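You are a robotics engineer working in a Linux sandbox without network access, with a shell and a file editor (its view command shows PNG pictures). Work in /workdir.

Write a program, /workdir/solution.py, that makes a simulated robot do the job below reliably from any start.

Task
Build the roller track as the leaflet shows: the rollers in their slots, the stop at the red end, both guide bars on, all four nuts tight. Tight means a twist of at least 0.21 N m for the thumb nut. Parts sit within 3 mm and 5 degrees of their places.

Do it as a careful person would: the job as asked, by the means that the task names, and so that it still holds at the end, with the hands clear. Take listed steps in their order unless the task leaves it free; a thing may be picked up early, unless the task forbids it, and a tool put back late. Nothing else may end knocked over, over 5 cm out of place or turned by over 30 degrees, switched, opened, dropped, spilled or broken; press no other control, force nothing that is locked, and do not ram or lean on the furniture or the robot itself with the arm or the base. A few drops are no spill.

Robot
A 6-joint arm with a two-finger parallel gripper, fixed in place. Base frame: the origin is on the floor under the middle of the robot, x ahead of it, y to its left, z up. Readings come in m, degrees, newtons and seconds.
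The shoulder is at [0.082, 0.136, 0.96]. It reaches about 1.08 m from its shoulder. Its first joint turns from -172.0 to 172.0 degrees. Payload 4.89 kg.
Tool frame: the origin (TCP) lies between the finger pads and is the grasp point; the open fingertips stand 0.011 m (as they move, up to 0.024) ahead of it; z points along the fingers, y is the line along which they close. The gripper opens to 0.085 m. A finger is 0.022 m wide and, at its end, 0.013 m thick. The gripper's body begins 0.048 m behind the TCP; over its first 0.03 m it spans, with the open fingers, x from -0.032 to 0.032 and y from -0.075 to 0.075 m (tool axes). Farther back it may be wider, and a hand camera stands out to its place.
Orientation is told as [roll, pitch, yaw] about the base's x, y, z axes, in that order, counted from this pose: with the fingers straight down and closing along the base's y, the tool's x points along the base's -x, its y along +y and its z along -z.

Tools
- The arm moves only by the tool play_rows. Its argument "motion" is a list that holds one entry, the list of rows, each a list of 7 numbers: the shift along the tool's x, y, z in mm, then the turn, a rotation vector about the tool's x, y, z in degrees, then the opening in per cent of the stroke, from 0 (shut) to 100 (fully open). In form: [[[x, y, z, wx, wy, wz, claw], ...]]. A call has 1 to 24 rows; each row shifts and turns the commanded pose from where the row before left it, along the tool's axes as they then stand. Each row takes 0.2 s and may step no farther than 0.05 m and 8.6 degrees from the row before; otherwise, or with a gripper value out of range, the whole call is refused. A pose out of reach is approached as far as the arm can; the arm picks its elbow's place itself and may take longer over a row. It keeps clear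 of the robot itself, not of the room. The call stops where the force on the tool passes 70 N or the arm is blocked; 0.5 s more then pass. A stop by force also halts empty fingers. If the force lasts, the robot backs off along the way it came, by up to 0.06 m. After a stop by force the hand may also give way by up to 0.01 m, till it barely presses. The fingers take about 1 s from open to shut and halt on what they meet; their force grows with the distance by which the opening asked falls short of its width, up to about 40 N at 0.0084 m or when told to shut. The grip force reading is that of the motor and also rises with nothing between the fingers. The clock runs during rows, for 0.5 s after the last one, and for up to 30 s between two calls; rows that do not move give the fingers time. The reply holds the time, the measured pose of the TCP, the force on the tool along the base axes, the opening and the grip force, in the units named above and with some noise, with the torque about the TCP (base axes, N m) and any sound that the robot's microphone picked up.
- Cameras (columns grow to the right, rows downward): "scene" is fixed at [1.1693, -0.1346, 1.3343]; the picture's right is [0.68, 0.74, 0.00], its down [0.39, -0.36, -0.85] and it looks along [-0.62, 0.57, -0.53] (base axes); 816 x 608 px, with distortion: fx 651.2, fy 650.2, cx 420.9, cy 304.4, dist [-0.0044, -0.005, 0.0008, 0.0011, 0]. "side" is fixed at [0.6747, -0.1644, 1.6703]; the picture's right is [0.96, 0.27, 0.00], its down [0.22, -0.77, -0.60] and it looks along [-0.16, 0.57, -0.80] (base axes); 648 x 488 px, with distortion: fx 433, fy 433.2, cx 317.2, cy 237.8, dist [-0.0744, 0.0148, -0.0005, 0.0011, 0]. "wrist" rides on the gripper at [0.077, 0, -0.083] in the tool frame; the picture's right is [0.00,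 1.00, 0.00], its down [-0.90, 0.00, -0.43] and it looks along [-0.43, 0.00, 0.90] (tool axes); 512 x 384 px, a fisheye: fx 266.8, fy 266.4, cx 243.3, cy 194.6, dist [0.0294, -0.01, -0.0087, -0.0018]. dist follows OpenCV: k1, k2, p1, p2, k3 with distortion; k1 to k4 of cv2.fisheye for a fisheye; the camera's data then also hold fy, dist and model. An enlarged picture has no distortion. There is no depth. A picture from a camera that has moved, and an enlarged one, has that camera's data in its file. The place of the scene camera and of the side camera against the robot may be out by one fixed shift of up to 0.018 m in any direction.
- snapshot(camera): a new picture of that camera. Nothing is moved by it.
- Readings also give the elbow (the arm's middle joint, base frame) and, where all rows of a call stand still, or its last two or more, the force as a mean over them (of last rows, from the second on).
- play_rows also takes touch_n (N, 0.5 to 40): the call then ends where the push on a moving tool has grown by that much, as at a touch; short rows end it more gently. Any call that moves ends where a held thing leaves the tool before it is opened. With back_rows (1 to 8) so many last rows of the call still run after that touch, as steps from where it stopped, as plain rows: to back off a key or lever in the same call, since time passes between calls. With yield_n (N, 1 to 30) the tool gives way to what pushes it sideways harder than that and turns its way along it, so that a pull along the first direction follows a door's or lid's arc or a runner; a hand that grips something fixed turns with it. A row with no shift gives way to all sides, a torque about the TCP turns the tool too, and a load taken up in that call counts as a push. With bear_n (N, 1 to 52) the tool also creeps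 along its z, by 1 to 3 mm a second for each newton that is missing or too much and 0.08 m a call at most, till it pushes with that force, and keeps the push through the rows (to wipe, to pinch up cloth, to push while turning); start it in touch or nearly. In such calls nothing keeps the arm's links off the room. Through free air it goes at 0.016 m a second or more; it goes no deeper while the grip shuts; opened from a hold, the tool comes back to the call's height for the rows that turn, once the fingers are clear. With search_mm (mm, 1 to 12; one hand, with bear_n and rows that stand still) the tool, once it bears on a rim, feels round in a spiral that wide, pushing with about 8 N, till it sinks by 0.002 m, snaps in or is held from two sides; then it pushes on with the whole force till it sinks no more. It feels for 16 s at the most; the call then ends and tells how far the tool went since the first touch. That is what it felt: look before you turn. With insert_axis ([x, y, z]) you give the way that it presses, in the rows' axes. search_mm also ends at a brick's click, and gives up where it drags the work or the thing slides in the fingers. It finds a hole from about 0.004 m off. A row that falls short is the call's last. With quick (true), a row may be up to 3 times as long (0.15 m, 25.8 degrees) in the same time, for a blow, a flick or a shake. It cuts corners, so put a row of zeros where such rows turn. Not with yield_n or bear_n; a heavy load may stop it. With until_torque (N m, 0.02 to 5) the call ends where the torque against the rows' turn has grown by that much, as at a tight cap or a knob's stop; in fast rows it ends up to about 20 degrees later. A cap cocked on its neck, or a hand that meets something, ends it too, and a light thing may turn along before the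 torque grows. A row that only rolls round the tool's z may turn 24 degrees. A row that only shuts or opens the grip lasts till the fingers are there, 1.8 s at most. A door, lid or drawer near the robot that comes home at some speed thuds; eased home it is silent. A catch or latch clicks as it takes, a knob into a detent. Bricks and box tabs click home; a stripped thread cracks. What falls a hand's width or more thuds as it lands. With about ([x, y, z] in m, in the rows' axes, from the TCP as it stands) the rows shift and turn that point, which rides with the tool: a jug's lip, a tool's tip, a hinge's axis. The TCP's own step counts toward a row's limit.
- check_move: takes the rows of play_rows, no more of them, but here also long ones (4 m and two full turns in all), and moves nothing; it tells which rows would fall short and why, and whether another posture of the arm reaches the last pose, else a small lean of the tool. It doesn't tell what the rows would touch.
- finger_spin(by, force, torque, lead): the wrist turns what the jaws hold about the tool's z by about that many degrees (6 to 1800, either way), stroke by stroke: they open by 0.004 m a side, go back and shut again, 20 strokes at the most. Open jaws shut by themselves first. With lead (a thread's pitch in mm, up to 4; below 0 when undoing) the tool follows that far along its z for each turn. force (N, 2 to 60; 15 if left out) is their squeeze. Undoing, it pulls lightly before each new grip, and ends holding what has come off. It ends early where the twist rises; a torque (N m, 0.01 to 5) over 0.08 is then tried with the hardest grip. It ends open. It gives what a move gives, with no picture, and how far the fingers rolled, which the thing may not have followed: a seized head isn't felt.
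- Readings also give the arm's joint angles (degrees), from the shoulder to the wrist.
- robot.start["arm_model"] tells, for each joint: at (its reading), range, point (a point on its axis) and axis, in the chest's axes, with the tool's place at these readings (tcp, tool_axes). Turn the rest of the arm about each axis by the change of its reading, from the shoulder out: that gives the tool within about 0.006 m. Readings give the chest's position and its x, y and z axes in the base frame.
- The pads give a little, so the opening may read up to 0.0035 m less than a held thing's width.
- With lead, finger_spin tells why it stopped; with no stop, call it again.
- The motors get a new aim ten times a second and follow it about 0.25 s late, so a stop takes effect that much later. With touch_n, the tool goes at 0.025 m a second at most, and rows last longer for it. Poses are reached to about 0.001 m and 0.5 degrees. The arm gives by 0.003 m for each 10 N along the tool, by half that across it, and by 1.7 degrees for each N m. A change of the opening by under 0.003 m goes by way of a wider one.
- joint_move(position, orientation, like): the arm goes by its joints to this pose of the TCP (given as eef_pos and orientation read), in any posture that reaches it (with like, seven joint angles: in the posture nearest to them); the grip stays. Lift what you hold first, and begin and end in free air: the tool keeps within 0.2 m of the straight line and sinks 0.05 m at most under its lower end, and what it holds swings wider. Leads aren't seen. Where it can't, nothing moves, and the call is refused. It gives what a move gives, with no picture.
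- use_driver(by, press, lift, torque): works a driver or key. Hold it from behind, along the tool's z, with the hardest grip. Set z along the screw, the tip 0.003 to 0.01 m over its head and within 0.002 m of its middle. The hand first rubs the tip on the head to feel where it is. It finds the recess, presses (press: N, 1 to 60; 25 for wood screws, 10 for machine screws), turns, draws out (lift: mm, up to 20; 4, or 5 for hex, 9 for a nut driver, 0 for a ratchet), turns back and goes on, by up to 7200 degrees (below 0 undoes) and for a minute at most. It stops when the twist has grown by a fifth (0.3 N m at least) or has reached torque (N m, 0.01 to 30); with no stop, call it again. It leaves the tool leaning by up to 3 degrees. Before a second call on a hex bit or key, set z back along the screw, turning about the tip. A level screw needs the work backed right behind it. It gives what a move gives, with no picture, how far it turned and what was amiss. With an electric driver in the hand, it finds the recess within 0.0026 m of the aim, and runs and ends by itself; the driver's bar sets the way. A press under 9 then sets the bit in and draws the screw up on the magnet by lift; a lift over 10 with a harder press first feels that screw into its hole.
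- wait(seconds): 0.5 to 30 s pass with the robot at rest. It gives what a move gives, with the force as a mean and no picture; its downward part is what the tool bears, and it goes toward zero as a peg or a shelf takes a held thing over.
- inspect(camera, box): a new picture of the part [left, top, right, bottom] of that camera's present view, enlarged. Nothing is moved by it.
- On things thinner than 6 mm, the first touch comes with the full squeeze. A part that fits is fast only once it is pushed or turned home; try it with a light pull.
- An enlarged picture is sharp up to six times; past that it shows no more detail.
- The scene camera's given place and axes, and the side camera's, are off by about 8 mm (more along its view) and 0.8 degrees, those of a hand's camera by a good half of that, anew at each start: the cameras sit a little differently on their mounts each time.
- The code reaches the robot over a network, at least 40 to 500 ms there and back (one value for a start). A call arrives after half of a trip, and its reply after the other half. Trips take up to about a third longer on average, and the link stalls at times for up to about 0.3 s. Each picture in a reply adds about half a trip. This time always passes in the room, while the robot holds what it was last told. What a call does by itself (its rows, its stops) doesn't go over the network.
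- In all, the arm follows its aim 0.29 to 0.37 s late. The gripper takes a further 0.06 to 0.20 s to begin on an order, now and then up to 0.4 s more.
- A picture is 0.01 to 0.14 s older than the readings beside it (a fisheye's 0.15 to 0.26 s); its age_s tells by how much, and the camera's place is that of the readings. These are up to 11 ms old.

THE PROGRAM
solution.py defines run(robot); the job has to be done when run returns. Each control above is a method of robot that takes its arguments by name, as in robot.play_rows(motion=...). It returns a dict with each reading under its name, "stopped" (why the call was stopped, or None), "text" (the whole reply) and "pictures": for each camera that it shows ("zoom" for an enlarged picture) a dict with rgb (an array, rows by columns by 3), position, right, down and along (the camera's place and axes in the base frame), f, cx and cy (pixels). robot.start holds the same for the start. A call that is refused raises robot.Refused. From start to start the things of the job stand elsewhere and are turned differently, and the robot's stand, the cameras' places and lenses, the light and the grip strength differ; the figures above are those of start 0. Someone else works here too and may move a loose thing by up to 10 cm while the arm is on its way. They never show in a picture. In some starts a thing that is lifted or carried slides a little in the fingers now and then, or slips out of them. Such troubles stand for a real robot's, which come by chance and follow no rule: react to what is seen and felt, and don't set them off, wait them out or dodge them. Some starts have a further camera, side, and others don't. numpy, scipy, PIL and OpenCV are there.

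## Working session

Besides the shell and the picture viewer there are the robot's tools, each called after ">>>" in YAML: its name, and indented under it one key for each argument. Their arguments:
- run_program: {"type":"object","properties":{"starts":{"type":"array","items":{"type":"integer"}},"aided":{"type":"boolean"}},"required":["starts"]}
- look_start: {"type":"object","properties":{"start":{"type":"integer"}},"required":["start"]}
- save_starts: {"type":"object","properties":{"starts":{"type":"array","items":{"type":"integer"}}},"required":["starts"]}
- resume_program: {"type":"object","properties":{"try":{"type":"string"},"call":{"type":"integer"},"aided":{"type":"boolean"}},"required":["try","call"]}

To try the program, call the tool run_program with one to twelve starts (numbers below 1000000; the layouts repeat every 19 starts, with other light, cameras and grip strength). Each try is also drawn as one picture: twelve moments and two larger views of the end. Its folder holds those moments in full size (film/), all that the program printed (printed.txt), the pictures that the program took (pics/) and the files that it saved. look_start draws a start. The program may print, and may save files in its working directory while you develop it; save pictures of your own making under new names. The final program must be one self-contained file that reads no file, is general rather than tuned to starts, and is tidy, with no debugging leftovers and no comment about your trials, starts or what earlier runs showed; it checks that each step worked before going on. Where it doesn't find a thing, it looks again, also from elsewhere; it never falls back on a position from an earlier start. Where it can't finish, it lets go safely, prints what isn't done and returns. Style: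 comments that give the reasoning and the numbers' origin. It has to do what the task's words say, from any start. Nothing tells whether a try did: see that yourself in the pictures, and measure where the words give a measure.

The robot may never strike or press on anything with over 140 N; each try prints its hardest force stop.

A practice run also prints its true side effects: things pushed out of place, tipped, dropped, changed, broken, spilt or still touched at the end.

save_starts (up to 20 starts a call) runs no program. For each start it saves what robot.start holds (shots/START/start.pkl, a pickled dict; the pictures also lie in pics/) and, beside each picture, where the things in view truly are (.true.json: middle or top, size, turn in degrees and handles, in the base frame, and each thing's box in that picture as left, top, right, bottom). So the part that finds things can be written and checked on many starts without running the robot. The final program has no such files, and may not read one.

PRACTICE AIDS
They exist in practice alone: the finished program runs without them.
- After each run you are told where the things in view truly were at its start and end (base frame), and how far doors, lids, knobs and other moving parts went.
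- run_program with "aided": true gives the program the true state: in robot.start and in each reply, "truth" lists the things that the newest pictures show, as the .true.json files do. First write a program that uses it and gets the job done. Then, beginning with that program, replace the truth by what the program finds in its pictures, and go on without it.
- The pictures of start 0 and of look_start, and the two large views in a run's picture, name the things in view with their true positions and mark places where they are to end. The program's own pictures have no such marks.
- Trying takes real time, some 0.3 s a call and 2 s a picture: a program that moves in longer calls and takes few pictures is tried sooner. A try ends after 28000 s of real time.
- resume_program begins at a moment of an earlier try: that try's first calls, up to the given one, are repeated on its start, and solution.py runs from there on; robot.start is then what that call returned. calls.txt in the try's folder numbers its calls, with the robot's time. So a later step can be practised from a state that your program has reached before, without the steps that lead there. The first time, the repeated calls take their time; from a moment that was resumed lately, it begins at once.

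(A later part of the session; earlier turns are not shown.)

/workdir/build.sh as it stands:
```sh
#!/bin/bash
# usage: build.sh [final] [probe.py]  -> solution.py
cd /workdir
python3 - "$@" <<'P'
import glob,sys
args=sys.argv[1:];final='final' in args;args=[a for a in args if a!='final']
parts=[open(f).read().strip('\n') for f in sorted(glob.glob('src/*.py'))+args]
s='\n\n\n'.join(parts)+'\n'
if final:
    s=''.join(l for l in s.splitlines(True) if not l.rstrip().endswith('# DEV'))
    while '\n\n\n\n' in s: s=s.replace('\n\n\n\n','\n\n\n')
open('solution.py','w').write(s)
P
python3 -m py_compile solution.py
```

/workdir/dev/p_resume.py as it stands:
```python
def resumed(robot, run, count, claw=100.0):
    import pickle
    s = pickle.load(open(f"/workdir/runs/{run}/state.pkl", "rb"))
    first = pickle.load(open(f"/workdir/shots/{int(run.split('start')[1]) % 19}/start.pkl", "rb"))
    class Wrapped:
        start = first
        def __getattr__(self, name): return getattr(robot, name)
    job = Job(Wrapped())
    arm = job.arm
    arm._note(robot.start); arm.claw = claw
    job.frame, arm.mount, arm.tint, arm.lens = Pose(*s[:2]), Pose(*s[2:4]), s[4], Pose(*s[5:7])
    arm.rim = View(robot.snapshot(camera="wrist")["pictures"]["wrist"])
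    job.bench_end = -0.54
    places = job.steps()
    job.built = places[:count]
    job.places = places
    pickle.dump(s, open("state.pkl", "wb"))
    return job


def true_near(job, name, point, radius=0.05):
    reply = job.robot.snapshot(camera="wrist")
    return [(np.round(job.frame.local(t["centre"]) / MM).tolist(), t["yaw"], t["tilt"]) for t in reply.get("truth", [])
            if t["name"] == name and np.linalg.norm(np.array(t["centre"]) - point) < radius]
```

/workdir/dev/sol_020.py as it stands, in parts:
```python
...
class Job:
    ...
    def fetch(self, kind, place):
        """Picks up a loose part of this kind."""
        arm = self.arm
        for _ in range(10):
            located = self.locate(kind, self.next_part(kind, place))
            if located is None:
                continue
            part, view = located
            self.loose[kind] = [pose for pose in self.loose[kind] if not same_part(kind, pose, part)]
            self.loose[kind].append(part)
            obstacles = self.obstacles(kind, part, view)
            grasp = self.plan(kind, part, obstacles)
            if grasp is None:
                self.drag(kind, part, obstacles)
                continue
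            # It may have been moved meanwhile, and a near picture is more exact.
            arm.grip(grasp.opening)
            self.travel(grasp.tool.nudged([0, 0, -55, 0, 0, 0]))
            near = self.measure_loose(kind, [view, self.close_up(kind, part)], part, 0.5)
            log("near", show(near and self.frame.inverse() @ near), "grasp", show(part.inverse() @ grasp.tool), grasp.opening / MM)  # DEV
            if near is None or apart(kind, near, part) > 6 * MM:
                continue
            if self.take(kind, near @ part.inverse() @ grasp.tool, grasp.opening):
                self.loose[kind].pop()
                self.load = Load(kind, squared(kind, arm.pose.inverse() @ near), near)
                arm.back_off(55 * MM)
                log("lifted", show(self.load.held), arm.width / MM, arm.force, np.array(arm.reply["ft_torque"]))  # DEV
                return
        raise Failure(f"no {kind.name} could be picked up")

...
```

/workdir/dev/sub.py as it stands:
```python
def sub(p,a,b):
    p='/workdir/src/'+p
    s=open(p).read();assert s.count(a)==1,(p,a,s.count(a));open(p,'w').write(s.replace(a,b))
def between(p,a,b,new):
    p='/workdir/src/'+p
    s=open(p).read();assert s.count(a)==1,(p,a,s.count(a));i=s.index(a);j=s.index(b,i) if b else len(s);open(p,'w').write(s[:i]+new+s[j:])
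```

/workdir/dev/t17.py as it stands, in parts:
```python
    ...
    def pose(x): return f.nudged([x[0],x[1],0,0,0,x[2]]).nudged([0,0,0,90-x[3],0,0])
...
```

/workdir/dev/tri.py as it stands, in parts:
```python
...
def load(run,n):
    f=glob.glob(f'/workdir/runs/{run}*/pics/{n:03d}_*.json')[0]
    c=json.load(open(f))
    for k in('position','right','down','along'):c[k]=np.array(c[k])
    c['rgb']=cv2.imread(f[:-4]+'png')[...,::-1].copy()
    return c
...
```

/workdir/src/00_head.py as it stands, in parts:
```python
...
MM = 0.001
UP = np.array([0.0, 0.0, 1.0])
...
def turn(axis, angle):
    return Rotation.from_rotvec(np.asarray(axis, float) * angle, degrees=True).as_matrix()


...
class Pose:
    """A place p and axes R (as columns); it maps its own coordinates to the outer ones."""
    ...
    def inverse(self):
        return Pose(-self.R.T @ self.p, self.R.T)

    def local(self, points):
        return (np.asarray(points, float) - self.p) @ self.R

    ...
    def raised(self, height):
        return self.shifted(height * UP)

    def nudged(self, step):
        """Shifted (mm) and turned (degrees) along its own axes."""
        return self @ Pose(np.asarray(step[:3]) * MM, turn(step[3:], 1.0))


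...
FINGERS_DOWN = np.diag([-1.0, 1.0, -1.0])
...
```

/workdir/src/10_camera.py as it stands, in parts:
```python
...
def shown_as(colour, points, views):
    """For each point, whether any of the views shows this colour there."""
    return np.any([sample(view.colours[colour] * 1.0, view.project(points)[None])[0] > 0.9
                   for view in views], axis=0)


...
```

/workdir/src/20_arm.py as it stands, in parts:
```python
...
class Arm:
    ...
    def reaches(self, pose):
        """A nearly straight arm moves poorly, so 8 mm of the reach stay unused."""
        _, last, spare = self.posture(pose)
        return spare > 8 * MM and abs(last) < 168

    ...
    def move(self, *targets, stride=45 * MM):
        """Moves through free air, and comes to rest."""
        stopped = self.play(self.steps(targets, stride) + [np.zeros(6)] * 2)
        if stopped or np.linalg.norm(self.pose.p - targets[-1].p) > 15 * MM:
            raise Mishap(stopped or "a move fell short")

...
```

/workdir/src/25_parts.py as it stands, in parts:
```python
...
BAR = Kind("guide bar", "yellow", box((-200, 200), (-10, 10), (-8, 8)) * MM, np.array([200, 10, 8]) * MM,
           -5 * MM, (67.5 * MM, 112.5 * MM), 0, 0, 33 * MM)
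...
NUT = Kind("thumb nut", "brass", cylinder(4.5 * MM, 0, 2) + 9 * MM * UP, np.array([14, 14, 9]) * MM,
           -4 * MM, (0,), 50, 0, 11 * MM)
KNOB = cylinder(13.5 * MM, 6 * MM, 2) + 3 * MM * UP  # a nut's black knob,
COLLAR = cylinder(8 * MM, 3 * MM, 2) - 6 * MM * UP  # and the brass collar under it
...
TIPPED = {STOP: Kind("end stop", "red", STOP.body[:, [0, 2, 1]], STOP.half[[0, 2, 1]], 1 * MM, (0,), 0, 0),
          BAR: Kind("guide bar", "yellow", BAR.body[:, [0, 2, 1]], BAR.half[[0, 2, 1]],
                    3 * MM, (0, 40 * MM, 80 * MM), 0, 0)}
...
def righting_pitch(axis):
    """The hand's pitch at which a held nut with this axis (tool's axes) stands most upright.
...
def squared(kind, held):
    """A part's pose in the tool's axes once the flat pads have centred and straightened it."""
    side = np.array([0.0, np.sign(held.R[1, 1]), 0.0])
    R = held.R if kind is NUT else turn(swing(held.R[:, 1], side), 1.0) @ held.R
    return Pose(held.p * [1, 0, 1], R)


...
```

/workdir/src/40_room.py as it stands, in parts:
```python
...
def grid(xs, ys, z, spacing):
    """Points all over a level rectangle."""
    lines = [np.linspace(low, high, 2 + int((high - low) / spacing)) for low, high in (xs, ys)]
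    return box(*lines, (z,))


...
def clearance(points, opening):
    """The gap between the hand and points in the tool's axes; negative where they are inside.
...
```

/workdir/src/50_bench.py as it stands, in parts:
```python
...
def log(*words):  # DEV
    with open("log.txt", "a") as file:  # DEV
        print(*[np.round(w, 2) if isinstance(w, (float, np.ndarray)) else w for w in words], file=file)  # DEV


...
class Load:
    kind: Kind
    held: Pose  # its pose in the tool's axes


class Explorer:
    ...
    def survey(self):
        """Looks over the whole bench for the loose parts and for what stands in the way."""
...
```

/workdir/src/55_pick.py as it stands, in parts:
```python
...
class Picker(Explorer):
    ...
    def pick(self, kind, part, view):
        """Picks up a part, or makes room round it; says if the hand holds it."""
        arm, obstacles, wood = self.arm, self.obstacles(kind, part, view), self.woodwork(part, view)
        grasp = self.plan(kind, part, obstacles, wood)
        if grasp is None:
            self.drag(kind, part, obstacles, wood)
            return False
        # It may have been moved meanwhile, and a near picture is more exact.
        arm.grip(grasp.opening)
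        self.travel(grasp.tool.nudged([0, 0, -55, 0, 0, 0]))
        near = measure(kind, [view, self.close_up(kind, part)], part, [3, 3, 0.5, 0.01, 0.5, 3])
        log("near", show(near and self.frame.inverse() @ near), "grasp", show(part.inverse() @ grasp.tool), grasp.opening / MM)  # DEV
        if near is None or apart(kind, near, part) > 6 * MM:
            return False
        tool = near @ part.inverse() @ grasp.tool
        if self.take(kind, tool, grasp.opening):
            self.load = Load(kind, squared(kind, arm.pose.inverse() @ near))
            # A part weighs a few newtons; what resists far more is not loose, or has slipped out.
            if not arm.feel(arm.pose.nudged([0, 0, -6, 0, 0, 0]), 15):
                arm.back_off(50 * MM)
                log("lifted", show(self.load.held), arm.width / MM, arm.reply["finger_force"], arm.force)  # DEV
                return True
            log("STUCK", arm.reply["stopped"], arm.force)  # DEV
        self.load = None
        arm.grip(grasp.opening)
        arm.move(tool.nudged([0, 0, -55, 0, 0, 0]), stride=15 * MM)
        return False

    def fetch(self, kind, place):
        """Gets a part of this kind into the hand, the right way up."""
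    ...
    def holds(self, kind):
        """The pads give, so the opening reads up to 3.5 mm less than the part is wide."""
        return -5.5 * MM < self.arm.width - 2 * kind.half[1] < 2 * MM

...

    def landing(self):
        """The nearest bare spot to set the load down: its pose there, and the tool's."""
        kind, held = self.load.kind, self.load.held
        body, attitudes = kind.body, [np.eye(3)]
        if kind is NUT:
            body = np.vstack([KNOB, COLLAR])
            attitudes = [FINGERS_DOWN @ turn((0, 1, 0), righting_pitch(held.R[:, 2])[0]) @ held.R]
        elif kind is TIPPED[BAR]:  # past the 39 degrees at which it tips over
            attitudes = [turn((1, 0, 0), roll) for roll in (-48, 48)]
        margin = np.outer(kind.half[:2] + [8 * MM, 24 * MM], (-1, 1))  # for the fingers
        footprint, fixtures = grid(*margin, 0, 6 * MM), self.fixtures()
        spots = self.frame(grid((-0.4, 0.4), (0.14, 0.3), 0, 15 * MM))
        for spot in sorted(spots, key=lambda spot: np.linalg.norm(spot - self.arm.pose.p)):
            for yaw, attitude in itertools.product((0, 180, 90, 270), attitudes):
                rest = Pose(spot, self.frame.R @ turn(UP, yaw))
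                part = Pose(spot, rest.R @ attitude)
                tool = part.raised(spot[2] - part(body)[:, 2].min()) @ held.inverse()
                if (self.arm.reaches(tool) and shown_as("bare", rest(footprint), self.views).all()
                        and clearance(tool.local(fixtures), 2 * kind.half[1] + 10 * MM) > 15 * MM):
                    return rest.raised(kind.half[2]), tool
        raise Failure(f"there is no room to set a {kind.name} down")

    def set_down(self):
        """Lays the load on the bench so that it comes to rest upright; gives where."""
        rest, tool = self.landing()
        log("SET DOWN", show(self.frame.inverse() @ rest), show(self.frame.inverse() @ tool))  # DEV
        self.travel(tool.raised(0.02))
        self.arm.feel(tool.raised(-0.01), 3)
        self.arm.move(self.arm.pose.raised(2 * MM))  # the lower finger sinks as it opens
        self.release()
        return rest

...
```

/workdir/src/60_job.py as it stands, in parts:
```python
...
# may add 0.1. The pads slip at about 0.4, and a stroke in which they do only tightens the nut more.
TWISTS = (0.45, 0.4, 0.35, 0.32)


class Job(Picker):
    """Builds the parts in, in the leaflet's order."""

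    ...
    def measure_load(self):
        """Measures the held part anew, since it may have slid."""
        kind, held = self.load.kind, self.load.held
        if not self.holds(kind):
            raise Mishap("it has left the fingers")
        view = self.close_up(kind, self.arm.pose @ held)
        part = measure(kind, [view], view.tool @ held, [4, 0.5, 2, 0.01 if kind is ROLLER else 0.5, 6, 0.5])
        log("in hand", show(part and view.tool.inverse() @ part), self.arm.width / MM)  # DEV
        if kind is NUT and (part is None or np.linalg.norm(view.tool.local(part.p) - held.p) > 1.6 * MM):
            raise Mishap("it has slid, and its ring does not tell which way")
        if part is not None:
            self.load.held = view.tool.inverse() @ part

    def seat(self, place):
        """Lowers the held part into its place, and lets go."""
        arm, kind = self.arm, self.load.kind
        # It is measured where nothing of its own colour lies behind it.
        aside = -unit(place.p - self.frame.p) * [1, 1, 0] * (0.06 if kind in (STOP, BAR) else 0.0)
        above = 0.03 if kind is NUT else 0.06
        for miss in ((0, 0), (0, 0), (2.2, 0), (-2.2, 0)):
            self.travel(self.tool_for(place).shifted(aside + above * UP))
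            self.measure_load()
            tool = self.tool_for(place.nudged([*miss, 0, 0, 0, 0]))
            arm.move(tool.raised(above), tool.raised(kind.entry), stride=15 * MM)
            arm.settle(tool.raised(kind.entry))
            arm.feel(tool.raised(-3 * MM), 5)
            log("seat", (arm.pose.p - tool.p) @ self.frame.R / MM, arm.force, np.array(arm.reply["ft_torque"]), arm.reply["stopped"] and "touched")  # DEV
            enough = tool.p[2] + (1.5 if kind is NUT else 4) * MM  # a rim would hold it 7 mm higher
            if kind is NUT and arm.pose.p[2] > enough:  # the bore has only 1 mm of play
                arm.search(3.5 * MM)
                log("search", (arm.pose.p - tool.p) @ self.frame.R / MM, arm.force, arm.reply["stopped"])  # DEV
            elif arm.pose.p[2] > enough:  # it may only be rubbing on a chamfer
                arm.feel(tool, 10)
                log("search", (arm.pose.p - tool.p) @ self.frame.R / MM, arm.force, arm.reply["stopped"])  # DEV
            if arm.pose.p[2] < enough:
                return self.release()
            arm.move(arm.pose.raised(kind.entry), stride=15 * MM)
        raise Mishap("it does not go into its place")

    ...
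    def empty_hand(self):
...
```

View /workdir/view/a.png

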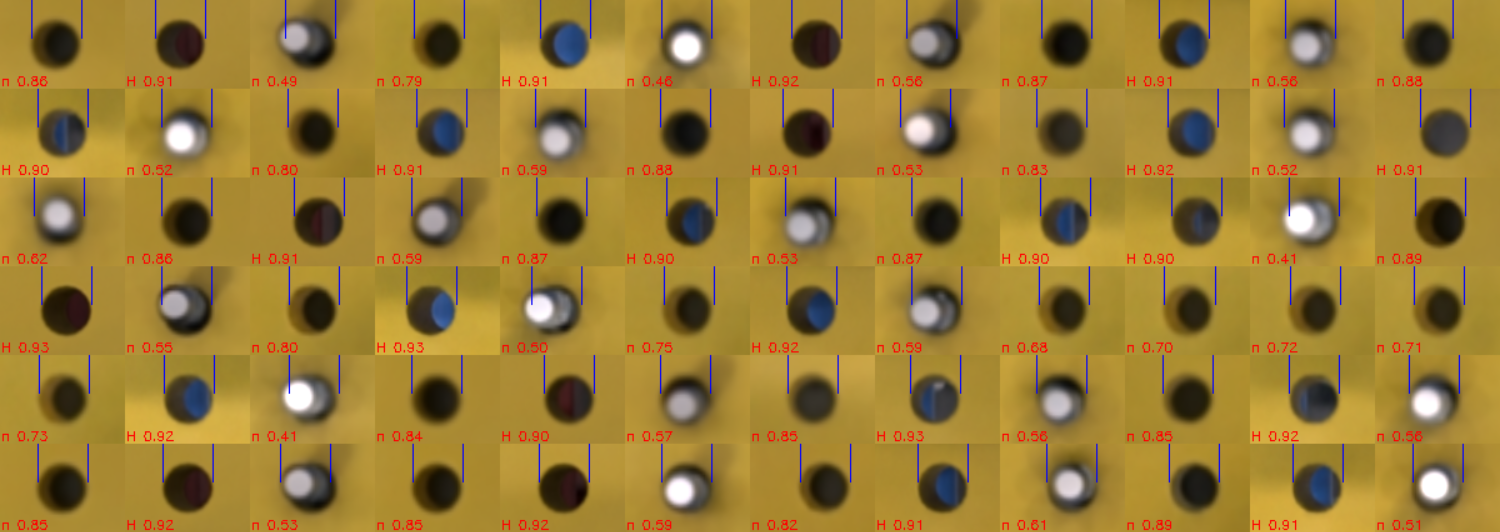

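```bash
cd /workdir && python3 - <<'P'
import sys;sys.path.insert(0,'dev')
from sub import *
sub('50_bench.py',"""    held: Pose  # its pose in the tool's axes
""","""    held: Pose  # its pose in the tool's axes
    origin: Pose  # where it lay
""")
sub('55_pick.py','Load(kind, squared(kind, arm.pose.inverse() @ near))','Load(kind, squared(kind, arm.pose.inverse() @ near), near)')
between('55_pick.py','    def landing(self):','    def set_down(self):','''    def landing(self):
        """The nearest bare spot to set the load down, else where it lay: its pose, and the tool's."""
        kind, held, origin = self.load.kind, self.load.held, self.load.origin
        body, attitudes = kind.body, [np.eye(3)]
        if kind is NUT:
            body = np.vstack([KNOB, COLLAR])
            attitudes = [FINGERS_DOWN @ turn((0, 1, 0), righting_pitch(held.R[:, 2])[0]) @ held.R]
        elif kind is TIPPED[BAR]:  # past the 39 degrees at which it tips over
            attitudes = [turn((1, 0, 0), roll) for roll in (-48, 48)]
        margin = np.outer(kind.half[:2] + [8 * MM, 20 * MM], (-1, 1))  # for the fingers
        footprint, fixtures = grid(*margin, 0, 6 * MM), self.fixtures()
        spots = self.frame(grid((-0.4, 0.4), (0.14, 0.3), 0, 15 * MM))
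        for spot in sorted(spots, key=lambda spot: np.linalg.norm(spot - self.arm.pose.p)):
            for yaw, attitude in itertools.product((0, 180, 90, 270), attitudes):
                rest = Pose(spot, self.frame.R @ turn(UP, yaw))
                part = Pose(spot, rest.R @ attitude)
                tool = part.raised(spot[2] - part(body)[:, 2].min()) @ held.inverse()
                vacated = np.all(np.abs(origin.local(rest(footprint))) < kind.half + 8 * MM, axis=1)
                if (np.all(vacated | shown_as("bare", rest(footprint), self.views)) and self.arm.reaches(tool)
                        and clearance(tool.local(fixtures), 2 * kind.half[1] + 10 * MM) > 15 * MM):
                    return rest.raised(kind.half[2]), tool
        return origin, origin @ held.inverse()

''')
sub('60_job.py','''        if part is not None:
            self.load.held = view.tool.inverse() @ part
''','''        if part is not None:  # across themselves the flat pads hold it truer than a picture tells
            self.load.held = (view.tool.inverse() @ part if kind is NUT
                              else squared(kind, view.tool.inverse() @ part))
''')
sub('60_job.py','''        for miss in ((0, 0), (0, 0), (2.2, 0), (-2.2, 0)):
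''','''        for x, y, yaw in AIMS:
''')
sub('60_job.py','place.nudged([*miss, 0, 0, 0, 0])','place.nudged([x, y, 0, 0, 0, yaw])')
sub('60_job.py','''TWISTS = (0.45, 0.4, 0.35, 0.32)
''','''TWISTS = (0.45, 0.4, 0.35, 0.32)
# Where a part is aimed in successive tries (mm along and across it, degrees): slots and holes take
# it from 2 mm off, so these reach twice as far.
AIMS = [(0, 0, 0), (0, 0, 0), (2, 0, 0), (-2, 0, 0), (0, 0, 0.5), (0, 0, -0.5), (0, 1.6, 0), (0, -1.6, 0)]
''')
P
./build.sh; cat dev/p_flip2.py | head -60; grep -n "" runs/035_start18/calls.txt | sed -n '325,356p' | cut -c1-120
```

```text
def run(robot):
    job = resumed(robot, "029_start4", 0); arm = job.arm
    job.survey()
    rough = Pose([0.732, 0.411, 0.749], np.eye(3))
    p = job.frame.local(rough.p); yaw = heading(job.frame.R[:, 0])
    for turn_no in range(2):
        centre = job.frame([*p[:2], 9 * MM if turn_no == 0 else 13.5 * MM])
        R = tool_axes(yaw) @ turn((0, 1, 0), -25 if turn_no == 0 else 0)
        tool = Pose(centre + 2 * MM * UP - 19 * MM * R[:, 2], R)
        arm.grip(42 * MM); job.travel(tool.nudged([0, 0, -55, 0, 0, 0]))
        log("take", job.take(NUT, tool, 42 * MM), arm.width / MM)
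        arm.back_off(50 * MM)
        R = tool_axes(yaw) @ turn((0, 1, 0), 50)
        tool = Pose(job.frame([*p[:2], 0.018]) - 19 * MM * R[:, 2], R)
        arm.move(tool.raised(0.05)); arm.move(tool.raised(0.01))
        arm.feel(tool.raised(-0.012), 3); log("down", job.frame.local(arm.pose.p) / MM)
        arm.grip(36 * MM); arm.back_off(60 * MM)
        truth = nut_truth(job); log(truth)
        p = np.array(min(truth, key=lambda t: np.linalg.norm(np.array(t[0]) * MM - p))[0]) * MM
    job.survey()
    log([show(job.frame.inverse() @ n) for n in job.loose[NUT]])
    job.loose[NUT] = [Pose(job.frame(p), np.eye(3))]
    down = job.set_down
    def set_down():
        r = down(); log(nut_truth(job)); return r
    job.set_down = set_down
    job.fetch(NUT, job.places[-1][1])
    log("FETCHED", nut_truth(job))
    job.set_down()
325:325 639.2 s play_rows
326:326 639.6 s inspect
327:327 642.4 s play_rows
328:328 644.0 s play_rows
329:329 645.6 s play_rows
330:330 647.2 s play_rows
331:331 650.7 s play_rows
332:332 652.9 s play_rows
333:333 654.3 s play_rows
334:334 656.5 s play_rows
335:335 660.1 s play_rows
336:336 660.5 s inspect
337:337 663.6 s play_rows
338:338 665.3 s play_rows
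339:339 666.9 s play_rows
340:340 668.5 s play_rows
341:341 670.0 s play_rows
342:342 671.6 s play_rows
343:343 675.4 s play_rows
344:344 677.4 s play_rows
345:345 679.6 s play_rows
346:346 680.0 s inspect
347:347 683.8 s play_rows
348:348 685.9 s play_rows
349:349 686.3 s snapshot
350:350 688.4 s play_rows
351:351 688.8 s snapshot
352:352 692.5 s play_rows
353:353 695.4 s play_rows
354:354 695.8 s inspect
355:355 698.5 s play_rows
356:356 700.1 s play_rows
```

```bash
cd /workdir && cat > dev/p_bar.py <<'P'
def run(robot):
    job = resumed(robot, "035_start18", 10, claw=30); arm = job.arm
    job.survey()
    place = job.places[10][1]
    job.fetch(BAR, place)
    release = job.release
    job.release = lambda: arm.move(arm.pose.raised(0.04), stride=15 * MM)
    for err in [(0, 0, 0)] * 6 + [(2.6, 0, 0), (0, 2.6, 0), (0, -2.6, 0), (0, 0, 0.9), (0, 0, -0.9), (0, 1.3, 0.5), (-1.8, 1.3, -0.5)]:
        log("TRIAL", err)
        try:
            job.seat(place.nudged([err[0], err[1], 0, 0, 0, err[2]]))
        except Mishap as m:
            log("MISHAP", m)
            if not job.holds(BAR):
                return
    job.release = release
    job.empty_hand()
    log(true_near(job, "guide bar", job.frame.p, 1.0))
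P
./build.sh dev/p_resume.py dev/p_bar.py
```

```text
(no output)
```

>>> resume_program:
  try: "035_start18"
  call: 346
  aided: true

```text
start 18: the program ran to its end; ended at 1697 s after 553 calls; force stops 0; side effects: none; picture: runs/036_start18/film.png
truly, at the start (base frame, m): track roller middle [0.159, 0.752, 0.766], turned -52.0 degrees; track roller middle [0.193, 0.708, 0.766], turned -52.0 degrees; track roller middle [0.228, 0.664, 0.766], turned -52.0 degrees; track roller middle [0.262, 0.619, 0.766], turned -52.0 degrees; track roller middle [0.616, 0.245, 0.766], turned -33.0 degrees; track roller middle [0.663, 0.214, 0.766], turned -33.0 degrees; track roller middle [0.71, 0.184, 0.766], turned -33.0 degrees; track roller middle [0.875, 0.161, 0.752], turned 133.0 degrees; end stop middle [0.401, 0.816, 0.761], turned 107.0 degrees; guide bar middle [0.634, 0.59, 0.748], turned -47.0 degrees; guide bar middle [0.539, 0.566, 0.748], turned -42.0 degrees; thumb nut middle [0.729, 0.419, 0.749], turned 138.0 degrees; thumb nut middle [0.816, 0.335, 0.749], turned -113.0 degrees; thumb nut middle [0.842, 0.425, 0.749], turned -9.0 degrees; thumb nut middle [0.905, 0.478, 0.749], turned 34.0 degrees; roller holder middle [0.687, 0.199, 0.755], turned -33.0 degrees
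truly, at the end (base frame, m): track roller middle [0.328, 0.568, 0.776], turned -45.0 degrees; track roller middle [0.361, 0.538, 0.776], turned -45.0 degrees; track roller middle [0.392, 0.506, 0.776], turned -45.0 degrees; track roller middle [0.424, 0.474, 0.776], turned -45.0 degrees; track roller middle [0.456, 0.443, 0.776], turned -45.0 degrees; track roller middle [0.488, 0.41, 0.776], turned -45.0 degrees; track roller middle [0.519, 0.377, 0.776], turned -45.0 degrees; track roller middle [0.552, 0.347, 0.776], turned 135.0 degrees; end stop middle [0.583, 0.315, 0.793], turned 135.0 degrees; guide bar middle [0.392, 0.377, 0.793], turned -45.0 degrees; guide bar middle [0.657, 0.561, 0.748], turned 135.0 degrees; thumb nut middle [0.729, 0.419, 0.749], turned 138.0 degrees; thumb nut middle [0.816, 0.335, 0.749], turned -113.0 degrees; thumb nut middle [0.842, 0.425, 0.749], turned -9.0 degrees; thumb nut middle [0.905, 0.478, 0.749], turned 34.0 degrees; leaflet middle [0.754, 0.74, 0.873], turned -49.0 degrees
```

```bash
cd /workdir && sed -e 's/  */ /g' runs/036_start18/log.txt | cut -c1-130 | grep -v "^ hole" | sed -e 's/stopped in row.*/stop/' 
```

```text
survey [0, 0, 1, 4] end -0.54 [2.5 389.8 133.5] [64.0 0.0 -4.0]
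 trial True 0.0 0.2
locate guide bar True [-29.7 146.8 8.0] [0.0 0.0 -176.5] [-28.2 146.8 8.0] [0.0 0.0 -176.6]
drag [-1.08 17.97 0. ] [-1.02 19.03 -0.2 ] [-1.6 -1. 7.1] time_s: 737.3
eef_pos: [0.5522, 0.5803, 0.7797]
orientation: [-0.1, -0.1, 48.4]
contact_force: [-1.6, -1.0, 7.1]
ft_torque: [-0.05, 0.08, -0.01]
grip_width: 0.0
finger_force: 25.5
joint angles: [39.6, 49.2, 0.0, 74.2, 123.5, 90.0, -8.8]
elbow: [0.3053, 0.2107, 1.2359]
joints allow a turn about the t
 trial True 0.0 0.11
locate guide bar True [-33.7 165.1 8.0] [0.0 0.0 -174.6] [-29.2 165.1 8.0] [0.0 0.0 -174.6]
near [-29.7 164.5 8.0] [-0.0 -0.0 -174.7] grasp [-67.5 0.0 18.4] [180.0 0.0 180.0] 32.0
take: miss [ 0.28 -0.64 -0.33] [-0.4 0.3 0.3] None
lifted [-67.1 0.0 18.8] [180.0 0.0 180.0] 20.1 35.1 [-0.13 -0.2 -0.88]
TRIAL (0, 0, 0)
in hand [-68.2 0.2 18.8] [180.0 0.0 179.8] 20.1
seat [ 0.31 -0.34 0.18] [ 0.1 0.2 -0.1] [-0.06 -0.03 -0.11] touched
TRIAL (0, 0, 0)
in hand [-68.3 -0.1 18.7] [-180.0 0.0 -180.0] 20.1
seat [-0.62 0.37 0.13] [-0.2 -1.2 0.1] [0.07 0.06 0.07] touched
TRIAL (0, 0, 0)
in hand [-68.2 -0.0 18.7] [-180.0 0.1 180.0] 20.1
seat [0.02 0.09 0.13] [-1. 0. -1.] [-0.04 0.04 0.03] touched
TRIAL (0, 0, 0)
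in hand [-68.1 -0.0 18.7] [-180.0 0.0 180.0] 20.1
seat [-0.22 -0.9 -0.04] [ 0.3 0.5 -0.6] [-0.05 -0.05 0.09] touched
TRIAL (0, 0, 0)
in hand [-68.2 -0.0 18.8] [-180.0 -0.1 180.0] 20.1
seat [ 0.45 -0.41 0.06] [1.1 1. 2.5] [-0.02 -0.02 -0.04] None
TRIAL (0, 0, 0)
in hand [-68.1 -0.1 18.8] [-180.0 -0.1 -180.0] 20.1
seat [-0.06 0.02 0.07] [ 0.4 -0.8 0.2] [-0.02 -0.01 0. ] touched
TRIAL (2.6, 0, 0)
in hand [-68.2 -0.1 18.9] [-180.0 -0.2 -180.0] 20.1
seat [-0. 0.51 29.19] [0.7 0.6 0.5] [-0.14 -0.14 0.01] touched
search [-0.07 0.86 29.19] [0.9 0.8 0. ] stop
in hand [-68.2 -0.0 19.0] [-180.0 -0.3 180.0] 20.1
seat [ 0.09 1. 29.21] [ 0.5 0.7 -0.4] [-0.03 -0.04 0.04] touched
search [2.000e-02 9.300e-01 2.921e+01] [0.2 0.5 0.7] stop
in hand [-68.2 -0.0 19.1] [-180.0 -0.3 180.0] 20.1
seat [ 0.12 0.15 29.08] [ 0.4 -0.2 -0.8] [-0.05 -0.04 0.01] touched
search [ 0.12 0.15 29.08] [-0.1 0.4 0.5] stop
in hand [-68.2 -0.0 19.2] [-180.0 -0.4 180.0] 20.1
seat [ 0.35 -0.13 28.18] [-1.3 1.4 -1.9] [ 0. -0.03 -0.02] touched
search [-1.07 0.3 1.18] [ 0.1 0.4 -0.2] None
TRIAL (0, 2.6, 0)
in hand [-68.3 -0.0 19.3] [-180.0 -0.5 180.0] 20.1
seat [ 0.2 -0.25 28.99] [-0.1 0.5 -1.1] [-0.04 -0.02 -0.02] touched
search [ 0.13 -0.32 28.99] [-0.1 0.5 -0.6] stop
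in hand [-68.2 -0.0 19.3] [-180.0 -0.5 180.0] 20.1
seat [ 0.39 -0.53 27.77] [-0.6 0.8 -2.2] [-0.06 -0.1 0. ] touched
search [-0.31 -0.11 23.37] [ 0.3 0.8 -0.7] stop
in hand [-68.2 0.1 22.1] [-180.0 -4.1 179.9] 20.1
seat [-0.53 -0.47 30.09] [-0.9 -0.1 0.3] [ 0.03 0.01 -0.01] touched
search [-0.53 -1.6 30.09] [-1.2 0.9 0.1] stop
in hand [-68.2 0.0 23.2] [-180.0 -4.4 179.9] 20.1
seat [-0.75 0.1 29.21] [0.5 0.4 0. ] [ 0.05 0.03 -0.02] touched
search [-0.75 0.1 29.21] [ 1.1 -0.2 0.1] stop
in hand [-68.1 -0.0 23.7] [-180.0 -4.5 179.9] 20.1
seat [-0.51 0.13 29.02] [-0.3 0.8 -0.1] [-0.16 -0.11 0.01] touched
search [-0.65 0.13 21.72] [-0.6 2.7 0. ] stop
in hand [-67.9 0.1 27.0] [-180.0 -8.4 179.9] 20.1
seat [-0.43 0.3 29.84] [-0.7 0.4 -0.1] [0.13 0.11 0. ] touched
search [-0.57 0.72 29.84] [0. 0.1 0. ] stop
in hand [-67.6 0.0 28.1] [-180.0 -8.5 179.9] 20.1
seat [ 1.03 0.62 29.14] [-0.3 -0.1 -0.2] [-0.15 -0.09 -0.05] touched
search [ 0.89 0.62 29.14] [-0.2 -0.4 0.5] stop
in hand [-67.7 -0.0 28.5] [-180.0 -8.7 179.9] 20.1
seat [-0.17 -0.35 0.06] [ 0.9 0.2 -0.4] [ 0. -0.04 -0.02] touched
TRIAL (0, -2.6, 0)
in hand [-67.6 -0.0 28.6] [-180.0 -8.7 179.9] 20.1
seat [-0.61 -0.21 28.89] [-0.2 0.2 0.3] [-0.13 -0.07 -0.03] touched
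search [-0.61 0.21 28.39] [ 1.2 1.8 -0.9] stop
in hand [-67.5 -0.0 28.5] [-180.0 -8.5 179.9] 20.1
seat [-0.34 1.06 23.88] [-0.2 0. -0.9] [-0.02 -0.05 0.04] touched
search [ 0.44 0.85 10.28] [ 1.1 -0.7 1.1] stop
in hand [-67.8 0.2 25.6] [180.0 -5.1 179.8] 20.1
seat [ 0.28 -0.36 27.58] [-0.8 0.2 0.1] [-0.17 -0.15 0.02] touched
search [ 0.49 -0. 27.48] [0.5 0. 0.9] stop
in hand [-67.9 0.1 24.4] [180.0 -4.9 179.9] 20.1
seat [ 0.33 0.21 28.5 ] [-1. -1.2 1. ] [0.18 0.15 0.06] touched
search [ 0.33 0.35 28.5 ] [-0.2 0. -0.3] stop
in hand [-68.0 0.0 24.0] [-180.0 -4.9 179.9] 20.1
seat [-0.15 -0.12 10.54] [0.1 1.5 0.9] [-0.04 -0.02 0.01] touched
search [-0.36 -0.05 10.54] [-0.5 -0.9 1.8] stop
in hand [-68.0 -0.1 20.9] [-180.0 -1.3 180.0] 20.1
seat [-0.03 -0.32 20.94] [-0.1 1.6 -1.4] [-0.03 -0.13 -0.1 ] touched
search [-0.31 -0.61 20.24] [-0.7 0.1 0.9] stop
in hand [-68.2 0.0 22.9] [-180.0 -5.1 180.0] 20.1
seat [ 0.91 -0.05 5.96] [ 0.5 0.5 -1.2] [ 0.01 -0.06 0.08] touched
search [0.13 0.02 0.66] [1.4 1.1 1.5] None
TRIAL (0, 0, 0.9)
in hand [-68.1 -0.0 23.7] [-180.0 -5.3 180.0] 20.1
seat [-0.06 0.12 29.34] [-0.1 -0.6 0.3] [-0.1 -0.1 -0.01] touched
search [1.000e-02 5.000e-02 2.934e+01] [-0.3 -0.1 -0.1] stop
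in hand [-68.0 -0.0 24.0] [-180.0 -5.4 180.0] 20.1
seat [-0.72 0.68 29.02] [0.1 0.3 0.8] [-0.01 -0.01 -0.03] touched
search [-0.65 0.61 29.02] [0.2 0.2 0.5] stop
in hand [-68.0 -0.0 24.1] [-180.0 -5.5 180.0] 20.1
seat [ 1.000e-02 -4.800e-01 2.895e+01] [0.8 0.6 0.5] [-0.13 -0.15 0.02] touched
search [-0.06 0.58 28.75] [0.3 0.4 0.5] stop
in hand [-67.9 -0.0 24.3] [-180.0 -5.6 180.0] 20.1
seat [ 0.49 -0.28 28.99] [ 0. -0.4 0.4] [-0.08 -0.02 0.01] touched
search [ 0.56 0.5 28.99] [ 0. -1. 0.2] stop
in hand [-68.0 -0.0 24.5] [-180.0 -5.8 180.0] 20.1
seat [ 0.37 0.92 28.9 ] [0.4 0.3 0.7] [-0.06 -0.04 0.03] touched
search [ 0.44 0.85 28.9 ] [-0.7 -0.2 0.9] stop
in hand [-67.9 -0.0 24.6] [-180.0 -5.8 180.0] 20.1
seat [-0.8 0.66 26.66] [-0.4 0.6 -1.7] [-0.09 -0.04 -0.04] touched
search [-0.66 -0.19 2.16] [-0.9 0.5 -1.2] None
TRIAL (0, 0, -0.9)
in hand [-68.0 -0.1 24.8] [-180.0 -6.1 -180.0] 20.1
seat [ 0.34 1.26 10.62] [ 0.9 -0.2 -1.1] [0.01 0. 0.05] touched
search [-0.15 1.19 10.62] [0.1 0. 0.9] stop
in hand [-68.0 -0.0 21.9] [180.0 -2.5 179.9] 20.1
seat [-0.66 0.04 27.42] [0. 0.3 0.3] [-0.17 -0.19 -0.05] touched
search [-0.38 -0.11 20.22] [-0.8 0.3 0.7] stop
in hand [-68.0 0.1 24.0] [-180.0 -6.4 179.8] 20.1
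seat [ 1.63 0.44 29.73] [ 0.4 -0.6 0.2] [0.01 0.03 0.05] touched
search [ 0.99 0.37 29.83] [ 0.5 -1.3 -0.5] stop
in hand [-68.0 0.0 25.0] [-180.0 -6.7 179.9] 20.1
seat [ 0.83 2.08 28.45] [ 1.1 -0.9 -0.9] [0.02 0.04 0.01] touched
search [1.54 0.24 9.95] [ 3.8 0.7 -2.3] stop
in hand [-67.8 0.2 22.0] [180.0 -3.0 179.7] 20.1
seat [-0.81 -0.56 -1.39] [2.1 0.9 2.1] [-0.2 -0.15 0.09] None
TRIAL (0, 1.3, 0.5)
in hand [-68.0 0.1 20.8] [180.0 -2.8 179.9] 20.1
seat [-0.05 -0.83 28.47] [-0.1 0.4 0.3] [-0.08 -0.1 0.02] touched
search [-0.4 0.23 21.07] [-0.7 0.2 0.2] stop
in hand [-68.0 0.0 23.8] [-180.0 -7.0 180.0] 20.1
seat [1.900e-01 1.000e-02 2.742e+01] [ 0.1 0.4 -0.9] [-0.06 -0.05 0. ] touched
search [-0.45 1.21 22.52] [-0.7 0.3 0.5] stop
in hand [-67.6 0.1 27.8] [-180.0 -10.6 179.9] 20.1
seat [-0.46 0.54 30.02] [ 0.1 0.4 -0.4] [-0.02 0. -0.02] touched
search [-0.88 0.54 29.92] [-0.7 1. 0.2] stop
in hand [-67.4 0.0 29.2] [-180.0 -11.0 179.9] 20.1
seat [-0.62 0.23 29.25] [ 0.2 -0.7 0.5] [0.01 0.01 0.01] touched
search [-0.62 0.23 29.25] [1.2 0.1 0.3] stop
in hand [-67.2 -0.0 29.6] [-180.0 -11.2 179.9] 20.1
seat [-0.67 -0.49 21.88] [-1.2 -0.4 -1.1] [-0.03 -0.07 -0.02] touched
search [-0.45 -0.28 21.48] [-0.6 1. 0.1] stop
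in hand [-66.7 -0.2 33.1] [180.0 -15.1 -179.8] 20.1
seat [-0.48 -0.72 10.75] [-0.2 -0.4 -1.4] [-0.07 -0.02 0.03] touched
search [ 0.36 -0.3 3.35] [-0.2 0.1 0.3] stop
TRIAL (-1.8, 1.3, -0.5)
in hand [-66.7 -0.1 32.4] [-180.0 -13.6 -180.0] 20.1
seat [ 0.73 0.48 28.4 ] [ 0. -0.2 -0.4] [ 0.06 0.11 -0.03] touched
search [ 0.17 1.18 28.5 ] [ 1. 0.1 -1. ] stop
in hand [-66.9 0.0 31.6] [-180.0 -12.9 179.9] 20.1
seat [-0.87 -0.44 28.59] [ 0.6 -0.2 -0.4] [-0.06 -0.05 0.04] touched
search [-0.45 -0.73 28.59] [ 0. -0.9 0.6] stop
in hand [-66.9 -0.0 31.5] [-180.0 -12.9 179.9] 20.1
seat [ 0.17 0.56 10.39] [ 0.1 0.4 -0.2] [-0.09 -0.13 0.03] touched
search [-0.26 0.56 10.39] [0.2 0. 0.4] stop
in hand [-67.4 -0.1 28.2] [-180.0 -9.3 180.0] 20.1
seat [3.40e-01 2.00e-02 2.79e+01] [1. 1. 0.5] [-0.15 -0.18 0. ] touched
search [ 0.2 -0.4 27.9] [0.3 0. 0.1] stop
in hand [-67.6 -0.0 27.2] [-180.0 -9.1 180.0] 20.1
seat [ 0.22 0.06 28.43] [-0.3 -0.8 0.5] [-0.1 -0.15 -0.02] touched
search [ 0.58 -0.72 1.23] [ 2.8 -2.3 0.6] None
SET DOWN [59.3 227.3 8.0] [0.0 0.0 0.0] [-11.8 227.3 24.2] [180.0 9.1 180.0]
[([1.0, -91.0, 53.0], -45.0, 0), ([58.0, 226.0, 8.0], 135.0, 0)]
```

```bash
cd /workdir && ./build.sh && cp solution.py dev/sol_037.py
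```

```text
(no output)
```

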